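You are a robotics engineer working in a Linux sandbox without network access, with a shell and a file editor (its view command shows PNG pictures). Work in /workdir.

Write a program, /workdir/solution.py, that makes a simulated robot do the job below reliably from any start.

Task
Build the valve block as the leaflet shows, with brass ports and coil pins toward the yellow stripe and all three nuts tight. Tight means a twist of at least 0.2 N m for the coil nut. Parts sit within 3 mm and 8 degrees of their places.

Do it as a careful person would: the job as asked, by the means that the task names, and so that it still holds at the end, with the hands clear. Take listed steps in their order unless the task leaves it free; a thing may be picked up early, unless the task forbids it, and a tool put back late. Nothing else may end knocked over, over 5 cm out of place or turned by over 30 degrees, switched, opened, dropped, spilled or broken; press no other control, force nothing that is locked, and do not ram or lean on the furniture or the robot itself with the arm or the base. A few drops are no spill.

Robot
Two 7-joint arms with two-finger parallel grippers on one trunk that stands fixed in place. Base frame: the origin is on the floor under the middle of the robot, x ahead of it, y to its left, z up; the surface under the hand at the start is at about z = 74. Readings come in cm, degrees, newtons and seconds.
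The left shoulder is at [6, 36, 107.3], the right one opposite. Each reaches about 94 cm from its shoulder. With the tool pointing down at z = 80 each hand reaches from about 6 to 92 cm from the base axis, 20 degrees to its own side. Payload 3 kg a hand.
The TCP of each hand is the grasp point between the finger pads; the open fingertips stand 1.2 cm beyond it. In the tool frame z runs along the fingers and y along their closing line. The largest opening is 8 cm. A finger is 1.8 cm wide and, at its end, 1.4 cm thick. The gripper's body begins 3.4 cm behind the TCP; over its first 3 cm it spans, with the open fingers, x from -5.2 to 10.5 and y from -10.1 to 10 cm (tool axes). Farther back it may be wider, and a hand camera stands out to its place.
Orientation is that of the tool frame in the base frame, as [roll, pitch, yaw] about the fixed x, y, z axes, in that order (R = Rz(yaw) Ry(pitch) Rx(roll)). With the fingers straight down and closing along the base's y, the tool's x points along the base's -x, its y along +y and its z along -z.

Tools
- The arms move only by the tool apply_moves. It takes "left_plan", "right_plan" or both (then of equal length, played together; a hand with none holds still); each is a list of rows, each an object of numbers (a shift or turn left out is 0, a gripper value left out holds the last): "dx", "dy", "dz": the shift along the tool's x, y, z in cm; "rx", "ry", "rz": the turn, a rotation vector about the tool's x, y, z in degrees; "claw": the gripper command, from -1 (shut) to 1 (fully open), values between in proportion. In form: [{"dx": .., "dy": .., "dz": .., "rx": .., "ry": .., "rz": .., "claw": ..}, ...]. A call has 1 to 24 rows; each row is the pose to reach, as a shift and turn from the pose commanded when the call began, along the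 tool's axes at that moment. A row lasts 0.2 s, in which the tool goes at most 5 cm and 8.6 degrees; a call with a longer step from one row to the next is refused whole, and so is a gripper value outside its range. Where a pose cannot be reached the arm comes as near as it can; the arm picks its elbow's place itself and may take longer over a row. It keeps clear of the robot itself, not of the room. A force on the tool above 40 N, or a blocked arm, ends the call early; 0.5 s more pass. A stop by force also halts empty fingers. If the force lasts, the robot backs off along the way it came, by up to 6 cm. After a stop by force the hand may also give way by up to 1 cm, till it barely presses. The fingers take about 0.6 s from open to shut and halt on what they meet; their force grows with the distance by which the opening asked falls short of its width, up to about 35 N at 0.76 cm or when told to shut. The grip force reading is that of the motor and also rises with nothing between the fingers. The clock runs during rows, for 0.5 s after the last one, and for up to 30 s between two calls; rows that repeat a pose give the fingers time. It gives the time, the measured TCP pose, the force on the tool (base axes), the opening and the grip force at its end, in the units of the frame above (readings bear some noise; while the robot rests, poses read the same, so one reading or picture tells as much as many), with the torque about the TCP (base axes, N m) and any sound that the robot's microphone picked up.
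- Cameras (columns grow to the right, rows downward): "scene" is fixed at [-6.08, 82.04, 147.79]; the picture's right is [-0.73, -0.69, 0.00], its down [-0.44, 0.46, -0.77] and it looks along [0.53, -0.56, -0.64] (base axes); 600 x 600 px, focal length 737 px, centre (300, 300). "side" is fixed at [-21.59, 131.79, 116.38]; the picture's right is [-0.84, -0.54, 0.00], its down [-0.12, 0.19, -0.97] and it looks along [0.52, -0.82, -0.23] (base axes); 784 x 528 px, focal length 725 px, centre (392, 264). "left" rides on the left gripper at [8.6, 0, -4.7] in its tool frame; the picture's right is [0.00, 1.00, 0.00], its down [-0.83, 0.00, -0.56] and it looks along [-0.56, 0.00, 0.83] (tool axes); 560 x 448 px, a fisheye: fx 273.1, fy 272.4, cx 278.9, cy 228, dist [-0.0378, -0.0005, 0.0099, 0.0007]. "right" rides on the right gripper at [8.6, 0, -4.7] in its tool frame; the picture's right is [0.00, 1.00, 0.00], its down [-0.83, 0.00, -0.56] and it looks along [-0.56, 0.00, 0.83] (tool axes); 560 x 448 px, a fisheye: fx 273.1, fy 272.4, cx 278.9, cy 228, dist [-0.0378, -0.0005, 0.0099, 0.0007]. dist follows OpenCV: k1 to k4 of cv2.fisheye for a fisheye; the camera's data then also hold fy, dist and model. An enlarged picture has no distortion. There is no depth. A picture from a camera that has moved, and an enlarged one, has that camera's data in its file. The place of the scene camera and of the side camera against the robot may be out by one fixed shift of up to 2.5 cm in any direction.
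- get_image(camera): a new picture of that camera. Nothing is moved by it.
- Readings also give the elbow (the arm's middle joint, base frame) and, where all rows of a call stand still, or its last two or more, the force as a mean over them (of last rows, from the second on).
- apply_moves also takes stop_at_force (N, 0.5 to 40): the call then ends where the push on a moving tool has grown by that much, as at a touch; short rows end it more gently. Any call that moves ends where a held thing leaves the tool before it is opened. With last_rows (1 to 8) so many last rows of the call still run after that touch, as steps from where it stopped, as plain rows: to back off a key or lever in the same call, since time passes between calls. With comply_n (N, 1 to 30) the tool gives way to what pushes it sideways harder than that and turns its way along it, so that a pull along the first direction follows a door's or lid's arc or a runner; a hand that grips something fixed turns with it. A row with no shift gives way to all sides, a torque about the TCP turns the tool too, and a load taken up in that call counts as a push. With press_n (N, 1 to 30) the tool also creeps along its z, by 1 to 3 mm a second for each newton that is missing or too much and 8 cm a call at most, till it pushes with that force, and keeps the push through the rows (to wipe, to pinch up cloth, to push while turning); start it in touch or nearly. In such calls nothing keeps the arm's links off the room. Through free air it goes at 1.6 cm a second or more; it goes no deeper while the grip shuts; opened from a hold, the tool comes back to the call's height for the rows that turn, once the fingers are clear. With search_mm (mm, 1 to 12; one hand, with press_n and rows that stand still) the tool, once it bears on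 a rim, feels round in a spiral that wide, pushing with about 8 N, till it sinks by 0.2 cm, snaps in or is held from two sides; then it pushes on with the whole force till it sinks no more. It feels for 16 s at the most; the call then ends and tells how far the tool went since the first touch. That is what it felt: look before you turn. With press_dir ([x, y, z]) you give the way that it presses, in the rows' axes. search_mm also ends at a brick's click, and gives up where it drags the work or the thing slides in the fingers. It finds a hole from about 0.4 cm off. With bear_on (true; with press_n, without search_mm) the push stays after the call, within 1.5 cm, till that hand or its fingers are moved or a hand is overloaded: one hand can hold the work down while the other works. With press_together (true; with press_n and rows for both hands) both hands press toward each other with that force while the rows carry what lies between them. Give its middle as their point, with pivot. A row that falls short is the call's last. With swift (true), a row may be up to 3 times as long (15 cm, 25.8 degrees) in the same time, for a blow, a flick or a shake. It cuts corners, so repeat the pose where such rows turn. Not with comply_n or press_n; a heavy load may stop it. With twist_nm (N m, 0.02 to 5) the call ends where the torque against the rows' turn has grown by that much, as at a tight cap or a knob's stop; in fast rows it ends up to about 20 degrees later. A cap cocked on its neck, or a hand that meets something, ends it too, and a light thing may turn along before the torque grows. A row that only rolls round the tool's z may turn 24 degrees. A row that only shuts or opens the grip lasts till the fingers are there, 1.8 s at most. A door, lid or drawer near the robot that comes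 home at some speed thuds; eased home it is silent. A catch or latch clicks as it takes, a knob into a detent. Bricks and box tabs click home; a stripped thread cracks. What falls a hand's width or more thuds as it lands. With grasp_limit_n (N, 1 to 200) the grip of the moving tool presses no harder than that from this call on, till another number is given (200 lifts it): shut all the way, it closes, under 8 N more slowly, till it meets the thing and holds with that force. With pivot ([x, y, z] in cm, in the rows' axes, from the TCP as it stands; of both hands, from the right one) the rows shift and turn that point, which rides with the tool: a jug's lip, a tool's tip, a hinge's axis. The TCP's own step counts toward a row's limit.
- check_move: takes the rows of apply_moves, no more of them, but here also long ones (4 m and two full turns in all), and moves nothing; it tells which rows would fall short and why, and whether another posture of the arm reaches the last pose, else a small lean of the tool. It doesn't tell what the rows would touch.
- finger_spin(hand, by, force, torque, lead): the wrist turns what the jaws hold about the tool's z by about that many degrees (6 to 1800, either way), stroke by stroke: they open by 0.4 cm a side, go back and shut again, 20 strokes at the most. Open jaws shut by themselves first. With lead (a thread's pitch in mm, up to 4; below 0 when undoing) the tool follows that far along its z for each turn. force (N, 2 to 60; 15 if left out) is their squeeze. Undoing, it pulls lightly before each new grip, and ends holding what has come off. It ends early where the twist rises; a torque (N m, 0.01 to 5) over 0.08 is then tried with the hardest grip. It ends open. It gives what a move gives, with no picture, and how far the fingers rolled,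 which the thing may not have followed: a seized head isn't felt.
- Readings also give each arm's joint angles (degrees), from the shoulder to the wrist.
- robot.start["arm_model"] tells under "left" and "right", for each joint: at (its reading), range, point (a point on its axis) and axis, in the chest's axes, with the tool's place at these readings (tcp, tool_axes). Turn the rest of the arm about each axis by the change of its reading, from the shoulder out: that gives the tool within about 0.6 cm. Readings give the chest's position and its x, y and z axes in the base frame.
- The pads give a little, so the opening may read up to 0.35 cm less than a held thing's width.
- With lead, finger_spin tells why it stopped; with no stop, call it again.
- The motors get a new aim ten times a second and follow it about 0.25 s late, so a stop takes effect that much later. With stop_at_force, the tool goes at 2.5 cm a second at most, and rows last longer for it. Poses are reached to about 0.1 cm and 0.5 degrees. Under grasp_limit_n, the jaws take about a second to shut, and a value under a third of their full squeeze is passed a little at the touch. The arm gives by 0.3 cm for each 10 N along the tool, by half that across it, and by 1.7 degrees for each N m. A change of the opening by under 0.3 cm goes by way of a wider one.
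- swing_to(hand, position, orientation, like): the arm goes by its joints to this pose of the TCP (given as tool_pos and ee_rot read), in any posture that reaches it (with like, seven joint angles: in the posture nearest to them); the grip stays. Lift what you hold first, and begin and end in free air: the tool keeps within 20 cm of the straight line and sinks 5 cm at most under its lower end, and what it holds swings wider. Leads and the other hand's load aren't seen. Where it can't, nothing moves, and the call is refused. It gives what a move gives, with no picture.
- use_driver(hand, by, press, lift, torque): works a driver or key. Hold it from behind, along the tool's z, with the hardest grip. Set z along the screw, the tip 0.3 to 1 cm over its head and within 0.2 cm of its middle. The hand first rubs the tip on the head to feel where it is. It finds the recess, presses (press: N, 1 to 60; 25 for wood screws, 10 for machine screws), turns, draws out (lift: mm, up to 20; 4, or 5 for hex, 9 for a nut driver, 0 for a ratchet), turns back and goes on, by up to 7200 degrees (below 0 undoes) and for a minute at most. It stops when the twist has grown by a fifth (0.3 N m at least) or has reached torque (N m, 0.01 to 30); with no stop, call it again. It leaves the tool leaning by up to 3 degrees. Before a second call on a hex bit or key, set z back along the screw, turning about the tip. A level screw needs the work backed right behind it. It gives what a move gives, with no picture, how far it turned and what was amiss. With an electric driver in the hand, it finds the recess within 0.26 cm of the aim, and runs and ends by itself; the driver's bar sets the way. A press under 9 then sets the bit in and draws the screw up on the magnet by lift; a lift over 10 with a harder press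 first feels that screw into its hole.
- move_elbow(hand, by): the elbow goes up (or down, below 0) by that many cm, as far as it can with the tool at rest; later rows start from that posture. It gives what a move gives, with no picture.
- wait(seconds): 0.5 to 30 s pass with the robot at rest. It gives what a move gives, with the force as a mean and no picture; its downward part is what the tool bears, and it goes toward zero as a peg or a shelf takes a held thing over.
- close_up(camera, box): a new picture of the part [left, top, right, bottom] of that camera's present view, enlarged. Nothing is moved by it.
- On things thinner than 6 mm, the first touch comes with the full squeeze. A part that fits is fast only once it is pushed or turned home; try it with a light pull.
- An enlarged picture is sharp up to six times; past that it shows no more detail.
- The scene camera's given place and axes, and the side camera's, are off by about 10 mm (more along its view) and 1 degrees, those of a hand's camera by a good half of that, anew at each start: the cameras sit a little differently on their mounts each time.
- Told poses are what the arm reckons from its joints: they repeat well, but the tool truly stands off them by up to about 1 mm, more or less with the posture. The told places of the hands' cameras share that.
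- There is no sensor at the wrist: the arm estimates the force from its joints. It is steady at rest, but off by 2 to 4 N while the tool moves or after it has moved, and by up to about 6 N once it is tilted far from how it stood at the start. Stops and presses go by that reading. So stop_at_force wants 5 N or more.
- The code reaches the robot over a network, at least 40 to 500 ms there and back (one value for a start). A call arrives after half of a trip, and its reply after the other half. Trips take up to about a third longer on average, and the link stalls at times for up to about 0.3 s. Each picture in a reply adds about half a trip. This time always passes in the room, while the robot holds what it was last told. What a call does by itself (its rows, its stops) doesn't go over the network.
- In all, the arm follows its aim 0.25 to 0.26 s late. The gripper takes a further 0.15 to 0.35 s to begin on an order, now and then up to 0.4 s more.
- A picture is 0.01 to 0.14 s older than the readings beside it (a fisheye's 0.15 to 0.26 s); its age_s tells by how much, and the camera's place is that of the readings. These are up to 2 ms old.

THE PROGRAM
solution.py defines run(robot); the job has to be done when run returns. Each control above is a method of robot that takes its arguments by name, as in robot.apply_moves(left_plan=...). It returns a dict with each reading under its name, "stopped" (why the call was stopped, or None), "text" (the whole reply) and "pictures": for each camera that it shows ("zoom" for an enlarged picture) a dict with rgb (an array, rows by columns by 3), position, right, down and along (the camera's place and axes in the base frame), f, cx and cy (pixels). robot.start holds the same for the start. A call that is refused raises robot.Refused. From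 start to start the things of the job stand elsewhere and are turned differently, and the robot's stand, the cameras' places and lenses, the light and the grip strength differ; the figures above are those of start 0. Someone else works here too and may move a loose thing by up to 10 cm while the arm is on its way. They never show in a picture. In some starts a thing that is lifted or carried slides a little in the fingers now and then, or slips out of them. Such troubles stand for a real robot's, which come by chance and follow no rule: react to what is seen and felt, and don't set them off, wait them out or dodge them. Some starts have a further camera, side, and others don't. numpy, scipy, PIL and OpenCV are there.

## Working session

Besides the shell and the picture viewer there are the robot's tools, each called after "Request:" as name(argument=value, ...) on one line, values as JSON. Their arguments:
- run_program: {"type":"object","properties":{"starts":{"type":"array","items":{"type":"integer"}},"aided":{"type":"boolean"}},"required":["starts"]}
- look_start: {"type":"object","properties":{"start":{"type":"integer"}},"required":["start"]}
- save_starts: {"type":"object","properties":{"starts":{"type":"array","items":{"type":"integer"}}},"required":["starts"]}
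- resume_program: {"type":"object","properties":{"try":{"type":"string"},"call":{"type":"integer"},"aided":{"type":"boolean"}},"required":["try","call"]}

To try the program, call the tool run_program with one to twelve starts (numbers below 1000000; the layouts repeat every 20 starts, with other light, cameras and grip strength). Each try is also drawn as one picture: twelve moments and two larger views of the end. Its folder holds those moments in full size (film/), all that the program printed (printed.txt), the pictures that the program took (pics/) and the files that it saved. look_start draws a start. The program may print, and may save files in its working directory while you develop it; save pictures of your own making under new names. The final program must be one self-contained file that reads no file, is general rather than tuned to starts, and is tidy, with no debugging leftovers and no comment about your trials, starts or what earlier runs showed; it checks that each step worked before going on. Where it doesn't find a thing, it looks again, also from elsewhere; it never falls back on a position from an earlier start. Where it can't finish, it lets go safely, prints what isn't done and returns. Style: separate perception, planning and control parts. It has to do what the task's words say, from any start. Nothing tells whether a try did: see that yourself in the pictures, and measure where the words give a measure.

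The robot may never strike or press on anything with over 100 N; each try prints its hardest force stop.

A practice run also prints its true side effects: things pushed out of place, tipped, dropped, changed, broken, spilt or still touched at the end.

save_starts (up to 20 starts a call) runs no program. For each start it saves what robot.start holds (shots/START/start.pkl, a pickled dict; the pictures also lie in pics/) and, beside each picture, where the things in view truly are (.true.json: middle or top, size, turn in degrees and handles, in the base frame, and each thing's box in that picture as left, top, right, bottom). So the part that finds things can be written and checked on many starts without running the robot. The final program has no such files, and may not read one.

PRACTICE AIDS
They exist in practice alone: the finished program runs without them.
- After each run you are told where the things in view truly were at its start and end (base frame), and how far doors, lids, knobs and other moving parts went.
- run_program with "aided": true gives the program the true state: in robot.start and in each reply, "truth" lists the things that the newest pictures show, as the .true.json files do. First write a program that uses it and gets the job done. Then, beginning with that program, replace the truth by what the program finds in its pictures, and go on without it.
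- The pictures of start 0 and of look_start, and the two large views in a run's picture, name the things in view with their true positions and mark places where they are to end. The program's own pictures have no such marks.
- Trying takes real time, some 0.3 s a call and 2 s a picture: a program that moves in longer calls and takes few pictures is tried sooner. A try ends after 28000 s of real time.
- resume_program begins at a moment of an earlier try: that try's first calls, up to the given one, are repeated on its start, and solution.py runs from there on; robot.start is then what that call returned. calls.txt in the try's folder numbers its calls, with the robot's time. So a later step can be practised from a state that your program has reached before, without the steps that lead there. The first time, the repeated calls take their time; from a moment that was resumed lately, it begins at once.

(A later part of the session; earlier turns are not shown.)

```bash
cd /workdir; cat src/b_see.py
```

```text
# ======================================================================================
# Perception
# ======================================================================================

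# How redness, blueness and lightness change on the way into a solid of that colour.
EDGE_SIGNS = {"green": (-0.6, -0.2, 0), "red": (0.6, 0, 0), "blue": (-0.3, 0.6, 0),
              "yellow": (0.1, -1.0, 0), "metal": (-0.8, 2.0, 0), "black": (0, 0.5, -0.7)}


def ramp(values, zero, one):
    return np.clip((values - zero) / (one - zero), 0, 1)


def tones(rgb):
    """Log redness, blueness and lightness of each pixel."""
    smooth = cv2.GaussianBlur(rgb.astype(np.float32), (0, 0), 0.8) + 8
    red, green, blue = np.log(smooth).transpose(2, 0, 1)
    return np.dstack([red - green, blue - green, np.log(smooth.mean(2))])


def table_tone(rgb):
    """The commonest warm hue of a picture of the table."""
    pixels = tones(rgb).reshape(-1, 3)
    pixels = pixels[pixels[:, 0] - pixels[:, 1] > 0.08]
    hue = np.median(pixels[:, :2], 0)
    for _ in range(5):
        hue = np.median(pixels[norm(pixels[:, :2] - hue, axis=1) < 0.06, :2], 0)
    return hue


def largest_patch(mask):
    _, labels, stats, _ = cv2.connectedComponentsWithStats(cv2.morphologyEx(mask.astype(np.uint8), cv2.MORPH_OPEN, None))
    if len(stats) < 2:
        raise Failure("the table is out of sight")
    return labels == 1 + stats[1:, cv2.CC_STAT_AREA].argmax()


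def camera_pose(picture):
    pose = shift(*picture["position"])
    pose[:3, :3] = Rotation.from_matrix(np.c_[picture["right"], picture["down"], picture["along"]]).as_matrix()
    return pose


class View:
    """A picture, with the pose of its camera and its tones told from the table's."""

    def __init__(self, picture, mount, table_hue):
        self.pose, self.mount = camera_pose(picture), mount
        self.focal = np.array([picture["f"], picture.get("fy", picture["f"])])
        self.centre = np.array([picture["cx"], picture["cy"]])
        self.distortion = picture["dist"] if picture.get("model") == "fisheye" else None
        self.tones = tones(picture["rgb"])
        self.tones[..., :2] -= table_hue
        table = norm(self.tones[..., :2], axis=2) < 0.06
        self.tones[..., 2] -= np.median(self.tones[table if table.mean() > 0.02 else ..., 2])
        self.hidden = np.zeros(table.shape, np.uint8)

    @property
    def eye(self):
        return self.pose[:3, 3]

    def corrected(self, mount_error):
        view = copy.copy(self)
        view.mount = self.mount @ mount_error
        view.pose = view.mount @ inv(self.mount) @ self.pose
        return view

    def bent(self, angle):
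        return angle * np.polyval([*self.distortion[::-1], 1], angle ** 2)

    def project(self, points):
        local = (np.asarray(points) - self.eye) @ self.pose[:3, :3]
        across, depth = local[..., :2], local[..., 2:]
        if self.distortion is None:
            return across / np.maximum(depth, 0.5) * self.focal + self.centre
        radius = norm(across, axis=-1, keepdims=True) + 1e-9
        return across / radius * self.bent(np.arctan2(radius, depth)) * self.focal + self.centre

    def rays(self, pixels):
        across = (np.asarray(pixels) - self.centre) / self.focal
        if self.distortion is not None:
            angles, radius = np.linspace(0, 1.5, 300), norm(across, axis=-1, keepdims=True) + 1e-9
            across = across / radius * np.tan(np.interp(radius, self.bent(angles), angles))
        return np.insert(across, 2, 1, axis=-1) @ self.pose[:3, :3].T

    def on_level(self, pixel, height):
        """The point at that height which a pixel shows."""
        ray = self.rays(pixel)
        return self.eye + ray * (height - self.eye[2]) / min(ray[2], -1e-3)

    def pixels_per_cm(self, point):
        return self.focal[0] / norm(point - self.eye)

    def without(self, boxes, before=None):
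        """This view, leaving out what the boxes cover, or only what they cover in front of a point."""
        farthest = np.inf if before is None else moved(inv(self.pose), before)[2]
        height, width = self.hidden.shape
        rays = self.rays(np.dstack(np.meshgrid(np.arange(0.5, width, 2), np.arange(0.5, height, 2))))
        covered = np.zeros(rays.shape[:2], np.uint8)
        for item in boxes:
            eye, half = moved(inv(item.pose), self.eye), item.half + item.radius + 0.1
            local = np.moveaxis(rays @ item.pose[:3, :3], -1, 0) + 1e-12
            middle, spread = -eye[:, None, None] / local, half[:, None, None] / abs(local)
            covered |= np.maximum((middle - spread).max(0), 0) < np.minimum((middle + spread).min(0), farthest)
        view = copy.copy(self)
        view.hidden = self.hidden | cv2.resize(covered, (width, height), interpolation=cv2.INTER_NEAREST)
        return view

    def table_outline(self):
        return cv2.convexHull(cv2.findNonZero(largest_patch(self.likeness("table") > 0.5).astype(np.uint8)))

    def likeness(self, colour):
        """From 0 to 1, how well each pixel has that colour."""
        red, blue, light = self.tones.transpose(2, 0, 1)
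        if colour == "hole":
            return 1 - self.likeness("green")
        if colour == "metal":
            return 0.5 + 0.3 * self.likeness("grey")
        if colour == "ink":
            return ramp(light, 0.0, -0.3)
        if colour == "table":
            return ramp(np.hypot(red, blue), 0.1, 0.04) * ramp(light, -1.5, -1.1)
        if colour == "green":
            return ramp(red, -0.2, -0.45) * ramp(blue, 0.2, 0.05)
        if colour == "blue":
            return ramp(blue, 0.3, 0.5) * ramp(red, -0.2, -0.4)
        if colour == "red":
            return ramp(red, 0.3, 0.6) * ramp(blue, -0.3, -0.1)
        if colour in ("yellow", "brass"):
            return ramp(blue, -0.1, -0.28) * ramp(red, -0.3, -0.15) * ramp(red, 0.7, 0.5)
        plain = ramp(blue, 0.02, 0.08) * ramp(blue, 0.5, 0.35) * ramp(abs(red + 0.05), 0.35, 0.2)
        if colour == "black":
            very_dark = ramp(light, -0.9, -1.3) * ramp(np.hypot(red, blue - 0.1), 0.4, 0.25)
            return np.maximum(plain * ramp(light, -0.1, -0.5), very_dark)
        return plain * ramp(light, -1.0, -0.5)


def sample(image, pixels, outside=0):
    pixels = np.asarray(pixels, np.float32)
    values = cv2.remap(image, pixels.reshape(len(pixels), -1, 2), None, cv2.INTER_LINEAR, borderValue=outside)
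    return values.reshape(pixels.shape[:-1] + image.shape[2:])


def outlines(view, model, pose):
    """The shapes of a model, hindmost first, each with its outline in pixels and in the model.

    A model is a list of groups of convex solids: a base, then stacks that stand on it in a row along x.
    """
    eye = moved(inv(pose), view.eye)
    for group in [model[0], *sorted(model[1:], key=lambda group: -abs(round(middle_of([group])[0], 1) - eye[0]))]:
        for solid in sorted(group, key=lambda solid: -norm(solid.points.mean(0) - eye)):
            for shape in [solid, *(mark for mark in solid.marks if mark.normal @ (eye - mark.points[0]) > 0.5)]:
                pixels = view.project(moved(pose, shape.points))
                hull = cv2.convexHull(pixels.astype(np.float32), returnPoints=False).ravel()
                yield shape, pixels[hull], shape.points[hull]


def fill(image, polygon, value):
    cv2.fillConvexPoly(image, np.round(polygon * 8).astype(np.int32), value, shift=3)


def edge_directions(image):
    """Two layers that agree between two pictures where both have an edge running the same way."""
    image = cv2.GaussianBlur(image.astype(np.float32), (0, 0), 0.7)
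    dx, dy = (np.atleast_3d(cv2.Sobel(image, -1, 1 - k, k)) / 4 for k in (0, 1))
    energy = (dx ** 2 + dy ** 2).sum(2) + 1e-9
    weight = ramp(np.sqrt(energy), 0.04, 0.16) / energy
    return [(dx ** 2 - dy ** 2).sum(2) * weight, 2 * (dx * dy).sum(2) * weight]


Match = namedtuple("Match", "score quality pose")


def match_model(view, model, poses, radius, colour=None, detail=9.0):
    """Slides the model's picture at each pose by up to `radius` to where its colours and edges agree best.

    The score is the area explained, and the quality its share of what could be explained.
    More of `colour` right round the model counts against it.
    """
    middle = middle_of(model)
    scale = view.pixels_per_cm(moved(poses[0], middle))
    shrink = max(1, round(scale / detail))
    reach, border, rim = int(radius * scale / shrink) + 1, 250, int(0.7 * scale / shrink) + 2
    names = sorted({shape.colour for group in model for solid in group for shape in (solid, *solid.marks)} - {None})

    def reduced(image):
        return cv2.resize(image.astype(np.float32), None, fx=1 / shrink, fy=1 / shrink, interpolation=cv2.INTER_AREA)

    shown = cv2.erode(reduced(view.hidden == 0), None)
    votes = [reduced(2 * view.likeness(name) - 1) for name in names] + edge_directions(reduced(view.tones * (2, 2, 1)))
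    votes = [np.pad(vote * shown, border) for vote in votes + ([reduced(view.likeness(colour))] if colour else [])]
    matches = [Match(0.0, 0.0, poses[0])]
    for pose in poses:
        shapes = [(shape, (pixels + 0.5) / shrink - 0.5 + border) for shape, pixels, _ in outlines(view, model, pose)]
        every = np.concatenate([pixels for _, pixels in shapes])
        low, high = every.min(0).astype(int) - rim, every.max(0).astype(int) + rim + 2
        if low.min() < reach or (high + reach > votes[0].shape[::-1]).any():
            continue
        labels = np.zeros((high - low)[::-1], np.uint8)
        for shape, pixels in shapes:
            fill(labels, pixels - low, (names + [None]).index(shape.colour) + 1)
        masks = [labels == index + 1 for index in range(len(names) + 1)]
        templates = masks[:-1] + [1.5 * layer for layer in edge_directions(0.2 * np.dstack(masks))]
        most = sum(mask.sum() for mask in masks[:-1]) + np.hypot(*templates[-2:]).sum()
        distance = cv2.distanceTransform((labels == 0).astype(np.uint8), cv2.DIST_L2, 3)
        templates.append(-0.5 * ((distance > 1) & (distance <= rim)))
        window = np.s_[low[1] - reach:high[1] + reach, low[0] - reach:high[0] + reach]
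        scores = sum(cv2.matchTemplate(vote[window], template.astype(np.float32), cv2.TM_CCORR)
                     for vote, template in zip(votes, templates))
        _, best, _, where = cv2.minMaxLoc(scores)
        centre = moved(pose, middle)
        target = view.on_level(view.project(centre) + (np.array(where) - reach) * shrink, centre[2])
        matches.append(Match(best * (shrink / scale) ** 2, best / most, shift(*(target - centre)) @ pose))
    return max(matches, key=lambda match: match.score)


def locate(view, model, pose, radius, spin, depth=0.0, **options):
    """The best match within a radius of a pose, turned by up to `spin` and nearer or farther by up to `depth`."""
    middle, steps = middle_of(model), int(np.ceil(spin / 12))
    for _ in range(2):
        ray = view.eye - moved(pose, middle)
        poses = [shift(*ray / norm(ray) * nearer) @ pose @ shift(*middle) @ turn("z", yaw) @ shift(*-middle)
                 for yaw in sorted(np.linspace(-spin, spin, 2 * steps + 1), key=abs)
                 for nearer in sorted(set(np.linspace(-depth, depth, 5)), key=abs)]
        match = match_model(view, model, poses, radius, **options)
        pose, radius, depth = match.pose, max(0.5, radius / 3), depth * 0.4
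        spin, steps = 0.6 * spin / max(steps, 1), min(steps, 2)
    return match


def search(view, kind, height):
    """A match for each patch in a view that has the colour and about the size of that kind of thing."""
    mask = ((view.likeness(kind.colour) > 0.5) & (view.hidden == 0)).astype(np.uint8)
    _, _, stats, centres = cv2.connectedComponentsWithStats(cv2.morphologyEx(mask, cv2.MORPH_OPEN, None))
    footprint, table = np.prod((kind.high - kind.low)[:2]), view.table_outline()
    for area, centre in zip(stats[1:, cv2.CC_STAT_AREA], centres[1:]):
        point = view.on_level(centre, height + kind.middle[2])
        on_table = within_work_area(point) and cv2.pointPolygonTest(table, centre, False) > 0
        if on_table and 0.15 < area / view.pixels_per_cm(point) ** 2 / footprint < 3.5:
            yield locate(view, kind.model, shift(*(point - kind.middle)), 0.5 * np.sqrt(footprint),
                         0 if kind.is_round else 180, colour=kind.colour)


def within_work_area(point):
    return 15 < point[0] < 105 and -60 < point[1] < 80


def table_map(views):
    """A grid of points a cm apart at the table's height, and which of them show the bare table."""
    grid = np.dstack(np.broadcast_arrays(*np.meshgrid(np.arange(15.0, 90), np.arange(-60.0, 65)), TABLE))
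    bare = np.max([sample(np.float32(view.likeness("table") * (view.hidden == 0)), view.project(grid))
                   for view in views], 0) > 0.5
    return grid, largest_patch(bare)


def leaflet_spots():
    """Points that show paper, print and bare table, in the frame of the leaflet's lower edge."""
    def on_sheet(*lines):
        points = np.concatenate([np.linspace(start, end, count) for start, end, count in lines])
        return moved(turn("x", -LEAFLET_LEAN), np.insert(points, 1, 0, axis=1))

    return {"grey": on_sheet(((-20, 1.6), (20, 1.6), 16), ((-20.5, 3), (-20.5, 12), 4), ((20.5, 3), (20.5, 12), 4),
                             ((4, 6), (4, 12), 3), ((7, 11), (18, 11), 4), ((7, 3.3), (18, 3.3), 4)),
            "ink": on_sheet(((-8, 6), (1, 3.5), 6), ((-6.5, 9.5), (1, 8), 3), ((7, 5.8), (17, 5.8), 5),
                            ((7, 8.3), (17, 8.3), 5)),
            "table": np.r_[np.linspace((-22, -1.5, 0), (22, -1.5, 0), 16), corners((-23, -0.5, 0), (23, 1, 0))]}


def find_leaflet(views):
    """The leaflet's pose, from a coarse and a fine search over all the views."""
    centre, span, step = np.array([78.0, 10.0, -90.0]), np.array([26.0, 40.0, 28.0]), np.array([1.3, 2.0, 4.0])
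    for _ in range(2):
        axes = [np.arange(c - s, c + s + d / 2, d) for c, s, d in zip(centre, span, step)]
        grid = np.stack(np.meshgrid(*axes), -1).reshape(-1, 3)
        turns = Rotation.from_euler("z", grid[:, 2:], degrees=True).as_matrix()
        votes = np.zeros((len(grid), 2))
        for colour, spots in leaflet_spots().items():
            points = np.einsum("nij,kj->nki", turns, spots) + (grid * (1, 1, 0) + TABLE * UP)[:, None]
            for view in views:
                image = np.dstack([2 * view.likeness(colour) - 1, np.ones_like(view.hidden)])
                image[view.hidden > 0] = 0
                votes += sample(image.astype(np.float32), view.project(points)).sum(1)
        best = votes[:, 0].argmax()
        centre, span, step = grid[best], step, step / 4
    score, shown = votes[best]
    if score < 0.5 * max(shown, 80):
        raise Failure("the leaflet was not found")
    return shift(*centre[:2], TABLE) @ turn("z", centre[2])


def read_leaflet(views, pose):
    """The bodies of the leaflet's finished block, station by station."""
< truncated lines 295-377 >
... pose on the picture's edges; `play` is how far it may shift along and turn about `axes`."""
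    play = np.array(play, float)
    pivot = axes.copy()
    pivot[:3, 3] = moved(pose, middle_of(model))
    local, values = inv(pivot) @ pose, np.zeros((play > 0).sum())

    def posed(values):
        vector = np.zeros(6)
        vector[play > 0] = values
        return pivot @ to_pose(vector * play) @ local

    for reach in reaches:
        edges = Edges(view, model, posed(values), reach)
        values = least_squares(lambda v: np.r_[edges.residuals(posed(v), reach / 3), 4 * v], values,
                               xtol=1e-4, ftol=1e-4).x
    return Fit(edges.agreement(posed(values)), posed(values))


def calibrate(sightings, model, pose):
    """The error of a camera's mount that lets all its views of one thing agree, and that thing's fit.

    Each sighting is a view with the pose at which the thing seems to be in it.
    """
    play = np.r_[np.ones(6), 3, 3, 0.05, 20, np.tile([0.05, 0.05, 0.05, 0.07, 0.07, 0.07], len(sightings))]
    values = np.zeros(len(play))

    def thing(values):
        x, y, z, yaw = (values * play)[6:10]
        return pose @ shift(x, y, z) @ turn("z", yaw)

    def as_seen(values):
        mount_error, arm_errors = (values * play)[:6], (values * play)[10:].reshape(-1, 6)
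        return [view.mount @ inv(view.mount @ to_pose(mount_error + arm_error)) @ thing(values)
                for (view, _), arm_error in zip(sightings, arm_errors)]

    seen = [guess for _, guess in sightings]
    for reach, tolerance in ((0.08, 3.0), (0.08, 0.3), (0.1, 0.04), (0.08, 0.025)):
        edges = [Edges(view, model, guess, reach) for (view, _), guess in zip(sightings, seen)]
        values = least_squares(
            lambda v: np.concatenate([0.1 / tolerance * v, *(e.residuals(p, tolerance) for e, p in zip(edges, as_seen(v)))]),
            values, xtol=1e-4, ftol=1e-5).x
        if tolerance < 1:
            seen = as_seen(values)
    return to_pose(values[:6]), Fit(min(e.agreement(guess) for e, guess in zip(edges, seen)), thing(values))


class HandCamera:
    """The camera on a gripper. Its views leave out the hand."""

    def __init__(self, robot, arm):
        self.robot, self.arm = robot, arm
        picture = robot.start["pictures"][arm.side]
        self.told_mount = inv(arm.pose) @ camera_pose(picture)
        self.error = np.eye(4)
        self.table_hue = table_tone(picture["rgb"])
        self.lens = View(picture, camera_pose(picture), self.table_hue)

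    @property
    def mount(self):
        return self.told_mount @ self.error

    def view(self, picture):
        view = View(picture, self.arm.pose @ self.told_mount, self.table_hue).corrected(self.error)
        return view.without(hand_boxes(self.arm.width + 0.35, self.arm.pose)[:7])

    def wide(self):
        return self.view(self.robot.get_image(camera=self.arm.side)["pictures"][self.arm.side])

    def zoom(self, point, radius):
        local = moved(inv(self.arm.pose @ self.mount), point)
        size = np.array(self.lens.hidden.shape[::-1])
        half = min(self.lens.focal[0] * np.arctan(radius / norm(local)), size.min() / 2)
        centre = np.clip(self.lens.project(moved(self.lens.pose, local)), half, size - half)
        frame = np.r_[centre - half, centre + half].astype(int).tolist()
        return self.view(self.robot.close_up(camera=self.arm.side, box=frame)["pictures"]["zoom"])


class Thing:
    def __init__(self, kind, pose, quality=1.0):
        self.kind, self.pose, self.quality = kind, pose, quality

    @property
    def middle(self):
        return moved(self.pose, self.kind.middle)

    @property
    def leans(self):
        return self.pose[2, 2] < 0.999

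    def lies_like(self, other):
        return self.kind is other.kind and near(self.pose, other.pose, 1.6, 20 if other.leans else 8) and (
            other.leans or not self.leans)

    def box(self, margin=0.0):
        return box(self.kind.low - margin, self.kind.high + margin, self.pose)


class Bench:
    """What is known of the table and the things on it."""

    def __init__(self, columns=()):
        self.columns = list(columns)
        self.leaflet = self.manifold = None
        self.stacks = [[] for _ in STATIONS]
        self.loose, self.walls, self.rest = [], [], []
        self.felt, self.not_found, self.fallen = [], [], set()
        self.bare_spots = np.zeros((0, 3))

    def seat(self, station, kind):
        return self.manifold @ station_pose(station, SEAT[kind.layer])

    def leaflet_boxes(self):
        if self.leaflet is None:
            return []
        boxes = [box((-21, 0, 0), (21, 1, 29.7), self.leaflet @ turn("x", -LEAFLET_LEAN))]
        boxes += [box((-21, height * np.tan(np.radians(LEAFLET_LEAN)), 0), (21, 19.3, height), self.leaflet)
                  for height in (5, 10, 16)]
        return [item._replace(radius=1.0) for item in boxes]

    def block_boxes(self):
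        if self.manifold is None:
            return []
        boxes = [box((-8.5, -3.2, 0), (8.5, 3.2, BLOCK_TOP), self.manifold),
                 box((-9.4, -0.9, 0), (10.6, 0.9, 2.3), self.manifold)]
        for station, stack in enumerate(self.stacks):
            post = box((-0.4, -0.4, 0), (0.4, 0.4, POST_TOP - 0.15), self.manifold @ station_pose(station, 0))
            boxes += [post._replace(radius=0.15)] + [box(solid.points.min(0), solid.points.max(0), self.seat(station, kind))
                                                     for kind in stack for solid in kind.model[0]]
        return boxes

    def fixed_boxes(self):
        return self.leaflet_boxes() + self.walls + self.columns

    def obstacles(self, but=None):
        loose = [thing.box() for thing in self.loose if thing is not but]
        return self.fixed_boxes() + self.block_boxes() + self.rest + self.felt + loose

    def find_fixtures(self, views):
        """Finds the leaflet and the manifold in views of the whole table."""
        self.leaflet, model, matches = find_leaflet(views), block_model(self.stacks), []
        for view in (view.without(self.leaflet_boxes()) for view in views):
            if any(self.stacks):
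                matches.append(locate(view, model, locate(view, model, self.manifold, 12, 48, detail=4).pose, 2, 8))
            else:
                matches += search(view, MANIFOLD, TABLE)
        best = max(matches, key=lambda match: match.quality, default=None)
        if not best or best.quality < 0.4:
            raise Failure("the manifold was not found")
        self.manifold = best.pose

    def find_parts(self, views, held=()):
        """Finds the parts that are neither fitted nor held, and bare places on the table."""
        grid, bare = table_map(views)
        remembered = [Thing(thing.kind, thing.pose, min(thing.quality, 0.45)) for thing in self.loose
                      if not bare[norm((grid - thing.middle)[..., :2], axis=2) < 1.2].any()]
        self.loose, known = [], self.leaflet_boxes() + [item._replace(radius=0.3) for item in self.block_boxes()]
        elsewhere = sum(self.stacks, list(held))
        for kind in (PLATE, *BODIES, COIL, NUT):
            wanted = (1 if kind in BODIES else len(STATIONS)) - elsewhere.count(kind)
            if wanted:
                views = [view.without(known + (self.rest if kind is COIL else [])) for view in views]
                found = self.candidates(views, kind, remembered)[:wanted]
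                self.loose += found
                known = [thing.box(0.2) for thing in found]
                if kind is PLATE and not self.rest:
                    self.rest = rest_under(found)
        for thing in self.loose:
            bare |= norm(grid - thing.middle, axis=2) < norm(thing.box().half) + 1
        depth = cv2.distanceTransform(np.pad(bare, 1).astype(np.uint8), cv2.DIST_L2, 5)[1:-1, 1:-1]
        self.bare_spots = grid[::3, ::3][depth[::3, ::3] > 7]

    def candidates(self, views, kind, remembered):
        """What may be parts of a kind, the likeliest first. Those that a close look did not bear out count less."""
        faces = kind.faces if kind in self.fallen else [kind]
        things = [Thing(face, match.pose, match.quality) for view in views for face in faces
                  for match in search(view, face, resting_heights(kind)[0])]
        things += [thing for thing in remembered if thing.kind.upright is kind]
        for thing in things:
            thing.quality -= 0.1 * sum(other.kind.upright is kind and norm(other.middle - thing.middle) < 2.4
                                       for other in self.not_found)
        found = []
        for thing in sorted(things, key=lambda thing: -thing.quality):
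            if thing.quality > 0.33 and all(norm(thing.middle - other.middle) > 2.4 for other in found):
                found.append(thing)
        return found

    def find_walls(self, views):
        """Places the wall and its pillar, which stand by the table's near right corner."""
        grid, bare = table_map(views)
        right = grid[np.argmax(bare.sum(1) > 20), 0, 1]
        front = grid[0, np.argmax(bare[grid[:, 0, 1] < right + 40].sum(0) > 15), 0]
        corner = shift(front, right, TABLE)
        self.walls = [box((3, -40, 0), (80, -11.5, 90), corner), box((6, -40, 0), (16, -7.7, 90), corner)]

    def sight_manifold(self, view):
        """Measures the manifold's pose from close by."""
        model = block_model(self.stacks)
        fit = fit_edges(view, model, locate(view, model, level(self.manifold), 2.0, 6).pose)
        if fit.agreement < 0.42:
            raise Failure("the manifold is not where it was")
        self.manifold = fit.pose

    def sight_part(self, view, thing):
        """Measures from close by how a loose part lies."""
        kind, view = thing.kind.upright, view.without(self.block_boxes(), before=thing.middle + UP)
        best = sight_lying(view, [kind], thing.middle)
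        if kind in self.fallen or best.agreement < 0.55:
            best = sight_lying(view, kind.faces, thing.middle)
            best = max(best, sight_leaning(view, best), key=lambda sighting: sighting.merit)
        if best.agreement < 0.55:
            self.not_found.append(thing)
            raise Failure(f"the {kind.name} is not where it was")
        thing.kind, thing.pose = best.kind, best.pose

    def sight_on_post(self, view, kind, station):
        """The pose of a part on a station's post, told from its seat, or None if there is none."""
        seat = self.seat(station, kind)
        heights = np.arange(0, POST_TOP - SEAT[kind.layer] + 0.1, 0.2)
        match = match_model(view, kind.model, [seat @ shift(z=height) @ turn("z", yaw) for height in heights
                                               for yaw in (0, -7, 7, -15, 15, -25, 25)], 0.0)
        if match.quality < 0.3:
            return None
        top = match.pose[2, 3] + kind.high[2]
        post = box((-0.6, -0.6, min(top - TABLE, POST_TOP)), (0.6, 0.6, POST_TOP), self.manifold @ station_pose(station, 0))
        start = shift(*(seat - match.pose)[:2, 3]) @ match.pose
        fit = fit_edges(view.without([post] if top < TABLE + POST_TOP else []), kind.model, start, (0.03, 0.03, 1, 0, 0, 20))
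        return inv(seat) @ fit.pose if fit.agreement > 0.4 else None


def rest_under(plates):
    """The boxes of the seal plates' rest, if the plates lie in a row as they do on it."""
    for first, middle, last in itertools.permutations([plate.middle for plate in plates], 3):
        if norm((first + last) / 2 - middle) < 1.2 and norm(last - first) < 14:
            pose = shift(*middle[:2], TABLE) @ turn("z", heading(last - first))
            pedestals = [box((x - 0.8, -1.8, 0), (x + 0.8, 1.8, REST_HEIGHT), pose) for x in (-6.2, 0, 6.2)]
            return pedestals + [box((-8.5, -2, 0), (8.5, 2, REST_FLOOR - 0.2), pose)]
    return []


def resting_heights(kind):
    return (TABLE + REST_HEIGHT, TABLE + REST_FLOOR, TABLE) if kind is PLATE else (TABLE,)


Sighting = namedtuple("Sighting", "merit agreement kind pose")


def sight_lying(view, faces, point):
    """The likeliest way in which a part that shows at about that point lies flat on one of these faces."""
    sightings = [Sighting(0.0, 0.0, faces[0], shift(*(point - faces[0].middle)))]
    for kind in faces:
        for height in resting_heights(kind):
            guess = level(shift(*(point - kind.middle)), height)
            match = locate(view, kind.model, guess, 2.5, 0 if kind.is_round else 180, colour=kind.colour)
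            if match.quality > 0.4:
                fit = fit_edges(view, kind.model, match.pose)
                sightings.append(Sighting(fit.agreement + match.quality, fit.agreement, kind, fit.pose))
    return max(sightings, key=lambda sighting: sighting.merit)


def sight_leaning(view, flat):
    """The likeliest way in which a part leans on something, from the way in which it might lie flat."""
    kind, pose = flat.kind, flat.pose
    for step in (16, 6):
        poses = [pose @ shift(*kind.middle) @ to_pose((0, 0, 0, *angles)) @ shift(*-kind.middle)
                 for angles in itertools.product((0, -step, step), (0, -step, step), (0, -step / 2, step / 2))]
        match = match_model(view, kind.model, poses, 0.8, kind.colour)
        match = locate(view, kind.model, match.pose, 0.5, 0, depth=1.0, colour=kind.colour)
        pose = match.pose
    fit = fit_edges(view, kind.model, pose, (1, 1, 1, 20, 20, 20))
    if match.quality < 0.5 or fit.pose[2, 2] > np.cos(np.radians(3)):
        return flat
    return Sighting(fit.agreement + match.quality - 0.1, fit.agreement, kind, fit.pose)


def sight_bare_manifold(view, pose):
    """Where the manifold, which may lie either way round, seems to be to a camera that is not calibrated."""
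    match = max((locate(view, MANIFOLD.model, pose @ turn("z", yaw), 3.5, 4, depth=2, detail=7) for yaw in (0, 180)),
                key=lambda match: match.score)
    return fit_edges(view, MANIFOLD.model, match.pose, (2, 2, 2, 2, 2, 20))


def sight_in_hand(view, kind, hand, pose):
    """The pose in the hand's frame of a part that is held between the pads, at about that pose."""
    tilted = [hand @ turn("y", tilt) @ pose for tilt in (0, -6, 6, -14, 14)]
    fit = fit_edges(view, kind.model, match_model(view, kind.model, tilted, 1.0).pose, (0.6, 0.2, 0.6, 0, 6, 0), hand)
    if fit.agreement < 0.5:
        raise Failure(f"the {kind.name} does not lie in the hand as it should")
    return inv(hand) @ fit.pose


def slid_in_hand(pose, first_seen, now_seen):
    """A held part's pose after the slide between two sightings. Across the pads the camera tells it outright."""
    pose = now_seen @ inv(first_seen) @ pose
    pose[1, 3] = now_seen[1, 3]
    return pose


def is_seated(kind, place):
    """Whether a part that shows at that pose from its seat is down on it, or a nut well on its thread."""
    return place is not None and place[2, 3] < 0.4 and (kind is NUT or abs(heading(place[:3, 0])) < 6)
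```

```bash
cd /workdir; sed -n 292,380p src/b_see.py; cat src/c_kin.py
```

```text
def read_leaflet(views, pose):
    """The bodies of the leaflet's finished block, station by station."""
    cells = moved(pose @ turn("x", -LEAFLET_LEAN), [ring(cell, 1.2, 1) for cell in LEAFLET_BODIES])
    hues = [sample(view.tones, view.project(cells)).mean(1)[:, :2] for view in views
            if not sample(view.hidden, view.project(cells), 1).any()]
    if not hues:
        raise Failure("the leaflet's picture is hidden")
    fits = np.mean(hues, 0) @ np.transpose([EDGE_SIGNS[kind.colour][:2] for kind in BODIES])
    ranked = sorted((fits[range(3), order].sum(), order) for order in itertools.permutations(range(3)))
    if ranked[-1][0] < ranked[-2][0] + 0.15:
        raise Failure("the leaflet's colours are unclear")
    return [BODIES[index] for index in ranked[-1][1]]


class Edges:
    """Points on a model's outlines, each paired with the edge next to it in the picture."""

    def __init__(self, view, model, pose, reach):
        self.view = view
        covered, rows = view.hidden.copy(), [np.zeros((0, 11))]
        for shape, pixels, points in reversed(list(outlines(view, model, pose))):
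            if shape.weight and len(pixels) > 2:
                rows.append(self.visible_samples(shape, pixels, points, covered))
            if isinstance(shape, Solid):
                fill(covered, pixels, 1)
                cv2.polylines(covered, [np.round(pixels).astype(np.int32)], True, 1, 3)
        points, pixels, normals, signs, weights = np.split(np.concatenate(rows), [3, 5, 7, 10], axis=1)
        if len(points) < 12:
            raise Failure("the thing is out of sight")
        self.cm_per_pixel = (moved(pose, points) - view.eye) @ view.pose[:3, 2] / view.focal[0]
        offsets, strength = self.find(pixels, normals, signs, max(3, int(reach / np.median(self.cm_per_pixel))))
        self.points, self.normals, self.targets = points, normals, pixels + offsets[:, None] * normals
        self.expected = weights.ravel()
        self.weights = self.expected * ramp(strength, 0.04, 0.12)

    @staticmethod
    def visible_samples(shape, pixels, points, covered):
        steps = np.roll(pixels, -1, 0) - pixels
        lengths = norm(steps, axis=1) + 1e-9
        ends = np.cumsum(lengths)
        along = np.linspace(0, ends[-1], max(8, int(ends[-1] / 5)), endpoint=False)
        side = np.searchsorted(ends, along, side="right")
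        share = (1 - (ends[side] - along) / lengths[side])[:, None]
        at = pixels[side] + share * steps[side]
        sign = EDGE_SIGNS.get(shape.colour if isinstance(shape, Solid) else None, (0, 0, 0))
        rows = np.c_[points[side] + share * (np.roll(points, -1, 0) - points)[side], at,
                     steps[side][:, ::-1] * (1, -1) / lengths[side, None], np.tile([*sign, shape.weight], (len(at), 1))]
        inside = (at > 8).all(1) & (at < np.array(covered.shape[::-1]) - 9).all(1)
        return rows[inside & (sample(covered, at) == 0)]

    def find(self, pixels, normals, signs, reach):
        """Offset and strength of the best edge along each outward normal."""
        offsets = np.arange(-reach - 2, reach + 3)
        lines = pixels[:, None] + offsets[:, None] * normals[:, None]
        tangents = normals[:, None, ::-1] * (1, -1)
        profile = np.mean([sample(self.view.tones, lines + step * tangents) for step in (-2, 0, 2)], 0)
        change = profile[:, :-2] - profile[:, 2:]
        strength = np.where(signs.any(1)[:, None], np.einsum("ijk,ik->ij", change, signs), norm(change, axis=2))
        before, here, after = strength[:, :-2], strength[:, 1:-1], strength[:, 2:]
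        peaks = np.where((here >= before) & (here > after), np.maximum(here, 0), 0)
        best = np.arange(len(peaks)), (peaks * np.exp(-(offsets[2:-2] / reach) ** 2)).argmax(1)
        between = 0.5 * (after - before)[best] / np.maximum((2 * here - before - after)[best], 1e-6)
        return offsets[2:-2][best[1]] + np.clip(between, -0.5, 0.5), peaks[best]

    def errors(self, pose):
        misses = self.view.project(moved(pose, self.points)) - self.targets
        return np.einsum("ij,ij->i", misses, self.normals) * self.cm_per_pixel

    def residuals(self, pose, tolerance):
        """Weighted errors in which far misses count for little."""
        errors = self.errors(pose) / tolerance
        return np.sign(errors) * np.sqrt(self.weights * np.log1p(errors ** 2))

    def agreement(self, pose):
        """The share of the outlines that has an edge right on it."""
        close = abs(self.errors(pose)) < np.maximum(0.05, 1.2 * self.cm_per_pixel)
        return self.weights[close].sum() / self.expected.sum()


Fit = namedtuple("Fit", "agreement pose")
LYING = (1.0, 1.0, 0.04, 0, 0, 20.0)


def fit_edges(view, model, pose, play=LYING, axes=np.eye(4), reaches=(0.35, 0.25, 0.15, 0.1, 0.07)):
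    """Refines a pose on the picture's edges; `play` is how far it may shift along and turn about `axes`."""
    play = np.array(play, float)
    pivot = axes.copy()
    pivot[:3, 3] = moved(pose, middle_of(model))


# ======================================================================================
# Planning
# ======================================================================================

TRAVEL_HEIGHT = TABLE + 14.0
NEAREST = 32.0


def surface_points(boxes, spacing):
    points = []
    for item in boxes:
        axes = [np.linspace(-1, 1, int(np.ceil(2 * half / spacing)) + 1) for half in item.half]
        grid = np.stack(np.meshgrid(*axes), -1).reshape(-1, 3)
        points.append(moved(item.pose, grid[abs(grid).max(1) == 1] * item.half))
    return np.concatenate(points)


@functools.cache
def hand_points(opening):
    boxes = hand_boxes(opening)
    fine, coarse = surface_points(boxes, 0.8), surface_points(boxes, 2.5)
    return np.r_[fine[fine[:, 2] > -7.5], coarse[coarse[:, 2] <= -7.5]]


def clearance(points, obstacles, most=10.0):
    """The least distance from the points to the obstacles, counted up to `most`."""
    if not obstacles:
        return most
    points = points.T.copy()
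    poses, halves, radii = map(np.array, zip(*obstacles))
    centres, extents = poses[:, :3, 3], np.einsum("nij,nj->ni", abs(poses[:, :3, :3]), halves)
    apart = abs(centres - np.clip(centres, points.min(1), points.max(1))) - extents
    at_least = norm(np.maximum(apart, 0), axis=1) - radii
    for index in at_least.argsort():
        if at_least[index] >= most or most <= 0:
            break
        local = poses[index, :3, :3].T @ (points - centres[index, :, None])
        outside = np.maximum(abs(local) - halves[index, :, None], 0)
        most = min(most, np.sqrt((outside * outside).sum(0).min()) - radii[index])
    return most


def hand_clearance(pose, opening, obstacles, most=4.0):
    return clearance(moved(pose, hand_points(round(opening, 1))), obstacles, most)


def lowest_point(pose, opening):
    return moved(pose, hand_points(round(opening, 1)))[:, 2].min()


def lowest_tip(pose):
    return moved(pose, corners((-0.9, 0, 1.2), (0.9, 0, 1.2)))[:, 2].min()


class Chain:
    """The kinematics of one arm."""

    LINK_RADIUS = 5.8
    ELBOW_ROOM = 3.5
    # Within these angles the arm is neither twisted nor stretched.
    EASY = ((-125, -180, -100, 34, -110, -180, -360), (125, 180, 100, 180, 110, 180, 360))

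    def __init__(self, start, side):
        model = start["arm_model"][side]
        chest = shift(*start["chest position"])
        chest[:3, :3] = np.transpose(start["chest axes"])
        self.outward = 1.0 if side == "left" else -1.0
        self.zero = np.array(model["at"])
        self.low, self.high = np.clip(np.transpose(model["range"]), *self.EASY)
        self.points = moved(chest, model["point"])
        self.axes = np.array(model["axis"]) @ chest[:3, :3].T
        self.tool = chest @ shift(*model["tcp"])
        self.tool[:3, :3] = Rotation.from_matrix(chest[:3, :3] @ np.transpose(model["tool_axes"])).as_matrix()
        self.shoulder = self.points[0]
        self.column = Box(shift(*self.shoulder - 16 * UP), 16 * UP, 11.0)
        self.walls = []

    def forward(self, joints):
        """The tool's pose, and a point and the axis of each joint."""
        pose, points, axes = np.eye(4), [], []
        for point, axis, angle in zip(self.points, self.axes, np.radians(joints - self.zero)):
            points.append(pose[:3, :3] @ point + pose[:3, 3])
            axes.append(pose[:3, :3] @ axis)
            pose[:3, :3] = pose[:3, :3] @ cv2.Rodrigues(axis * angle)[0]
            pose[:3, 3] = points[-1] - pose[:3, :3] @ point
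        return pose @ self.tool, np.array(points), np.array(axes)

    def solve(self, goal, joints, keep_swivel=False):
        """The joint angles nearest to `joints` that give the pose, or None."""
        weights = np.array([1, 1, 0.1 if keep_swivel else 1, 1, 1, 1, 1])
        for _ in range(30):
            pose, points, axes = self.forward(joints)
            twist = cv2.Rodrigues(goal[:3, :3] @ pose[:3, :3].T)[0].ravel()
            error = np.r_[(goal[:3, 3] - pose[:3, 3]) / 40, twist]
            if norm(error) < 2e-3:
                return joints
            jacobian = np.c_[np.cross(axes, pose[:3, 3] - points) / 40, axes].T * weights
            step = weights * (jacobian.T @ np.linalg.solve(jacobian @ jacobian.T + 1e-4 * np.eye(6), error))
            joints = joints + np.degrees(step) / max(1.0, abs(step).max() / 0.5)
        return None

    def slack(self, joints):
        """About how many degrees a posture keeps from its limits and from the walls on the right."""
        if joints is None:
            return -np.inf
        room = np.inf
        if self.outward < 0:
            balls = self.forearm(joints)
            room = min(self.ELBOW_ROOM + balls[0, 1] - self.shoulder[1], clearance(balls, self.walls) - self.LINK_RADIUS)
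        return min((joints - self.low).min(), (self.high - joints).min(), 2.5 * room)

    def posture(self, pose):
        """The posture for a pose with the elbow as high as may be, or None where it is not within easy reach."""
        offset = pose[:3, 3] - self.shoulder
        roll = self.outward * self.describe(pose)[5] - 45
        if norm(offset - 21 * pose[:3, 2]) > 80:
            return None
        for swivel in (0, -15, 15, -30, 30, -50, 50):
            seed = np.array([-self.outward * heading(offset) - swivel, 30, swivel, 110, 0, 40, roll])
            joints = self.solve(pose, seed, keep_swivel=True)
            if joints is None or self.slack(joints) > 6:
                return joints
        return None

    def forearm(self, joints):
        """The centres of balls that cover the forearm, with the wide elbow and the bulge at the wrist."""
        _, points, axes = self.forward(joints)
        centres = np.linspace(points[3], points[4], 8)
        elbow = centres[0] + axes[3] * [[-5.3], [5.3]]
        bulge = centres[-3:] - self.outward * axes[5] * [[5.0], [6.5], [7.0]]
        return np.r_[centres, elbow, bulge]

    def describe(self, pose):
        """Position, lean and the wrist's roll from the middle of its range."""
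        axis = np.cross(-UP, pose[:3, 2])
        lean = axis / max(norm(axis), 1e-9) * np.degrees(np.arctan2(norm(axis), -pose[2, 2]))
        yaw = heading(-to_pose(np.r_[0, 0, 0, -lean])[:3, :3] @ pose[:3, 0])
        roll = wrapped(yaw - heading(pose[:3, 3] - self.shoulder) + 45 * self.outward)
        return np.r_[pose[:3, 3], lean[:2], roll]

    def compose(self, values):
        yaw = values[5] + heading(values[:3] - self.shoulder) - 45 * self.outward
        return to_pose(np.r_[values[:5], 0]) @ hand_pose((0, 0, 0), yaw)

    def line(self, start, goal, step=4.5):
        """Poses along a straight line, with the wrist rolling the way that it is able to."""
        a, b = self.describe(start), self.describe(goal)
        count = max(1, int(np.ceil(norm(b[:3] - a[:3]) / step)))
        while True:
            poses = [self.compose(values) for values in np.linspace(a, b, count + 1)]
            largest = max(gap(p, q)[1] for p, q in zip(poses, poses[1:]))
            if largest <= 8.2:
                return poses[1:]
            count = int(np.ceil(count * largest / 8.0))

    def arc(self, joints, start, goal):
        """A few poses on the way along which every joint turns evenly."""
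        first, last = self.solve(start, joints), self.posture(goal)
        if first is None or last is None:
            return []
        return [self.forward(between)[0] for between in np.linspace(first, last, 6)[1:-1]]


Leg = namedtuple("Leg", "posture poses")


def plan_postures(chain, joints, poses, obstacles):
    """Splits a path into legs, with a change of the elbow's place between them where one is needed."""
    legs, least = [Leg(None, [])], min(2.0, chain.slack(joints) - 1)
    for before, pose in zip(poses, poses[1:]):
        after = chain.solve(pose, joints)
        if chain.slack(after) < least:
            after = chain.posture(pose)
            change = None if after is None else chain.solve(before, after)
            if chain.slack(change) < least or abs(change - joints).max() > 90:
                return None
            legs.append(Leg(change, []))
        if clearance(chain.forearm(after), obstacles) < chain.LINK_RADIUS + 1:
            return None
        legs[-1].poses.append(pose)
        joints = after
    final = chain.posture(poses[-1])
    return legs + ([Leg(final, [])] if final is not None and 20 < abs(final - joints).max() < 90 else [])


def plan_route(chain, joints, start, goal, opening, obstacles):
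    """Legs that lead up, across and down to the goal, clear of the obstacles."""
    margin = min(2.5, *(hand_clearance(raised(pose, height), opening, obstacles) - 0.3
                        for pose in (start, goal) for height in (0, 3, 6)))

    def over(pose, height, aside=(0, 0)):
        return shift(max(aside[0], min(0.0, NEAREST - pose[0, 3])), aside[1], max(0.0, height - pose[2, 3])) @ pose

    asides = ((0, 0), (-10, 0), (12, 0), (0, 13 * chain.outward), (0, -14 * chain.outward), (-22, 0))
    detours = itertools.product((0, 8, 18), asides, asides, (0, 15))
    for lift, from_start, from_goal, curved in sorted(detours, key=lambda detour: sum(map(norm, detour))):
        height = TRAVEL_HEIGHT + lift
        first, last = over(start, height, from_start), over(goal, height, from_goal)
        stops = [start, over(start, height), first, *(chain.arc(joints, first, last) if curved else ()),
                 last, over(goal, height), goal]
        poses = [pose for a, b in zip(stops, stops[1:]) if not near(a, b, 1e-3, 1e-3) for pose in chain.line(a, b)]
        if all(hand_clearance(pose, opening, obstacles) >= max(margin, 0.1) for pose in poses):
            legs = plan_postures(chain, joints, [start, *poses], obstacles)
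            if legs:
                return legs
    raise Failure("no clear way for the arm")
```

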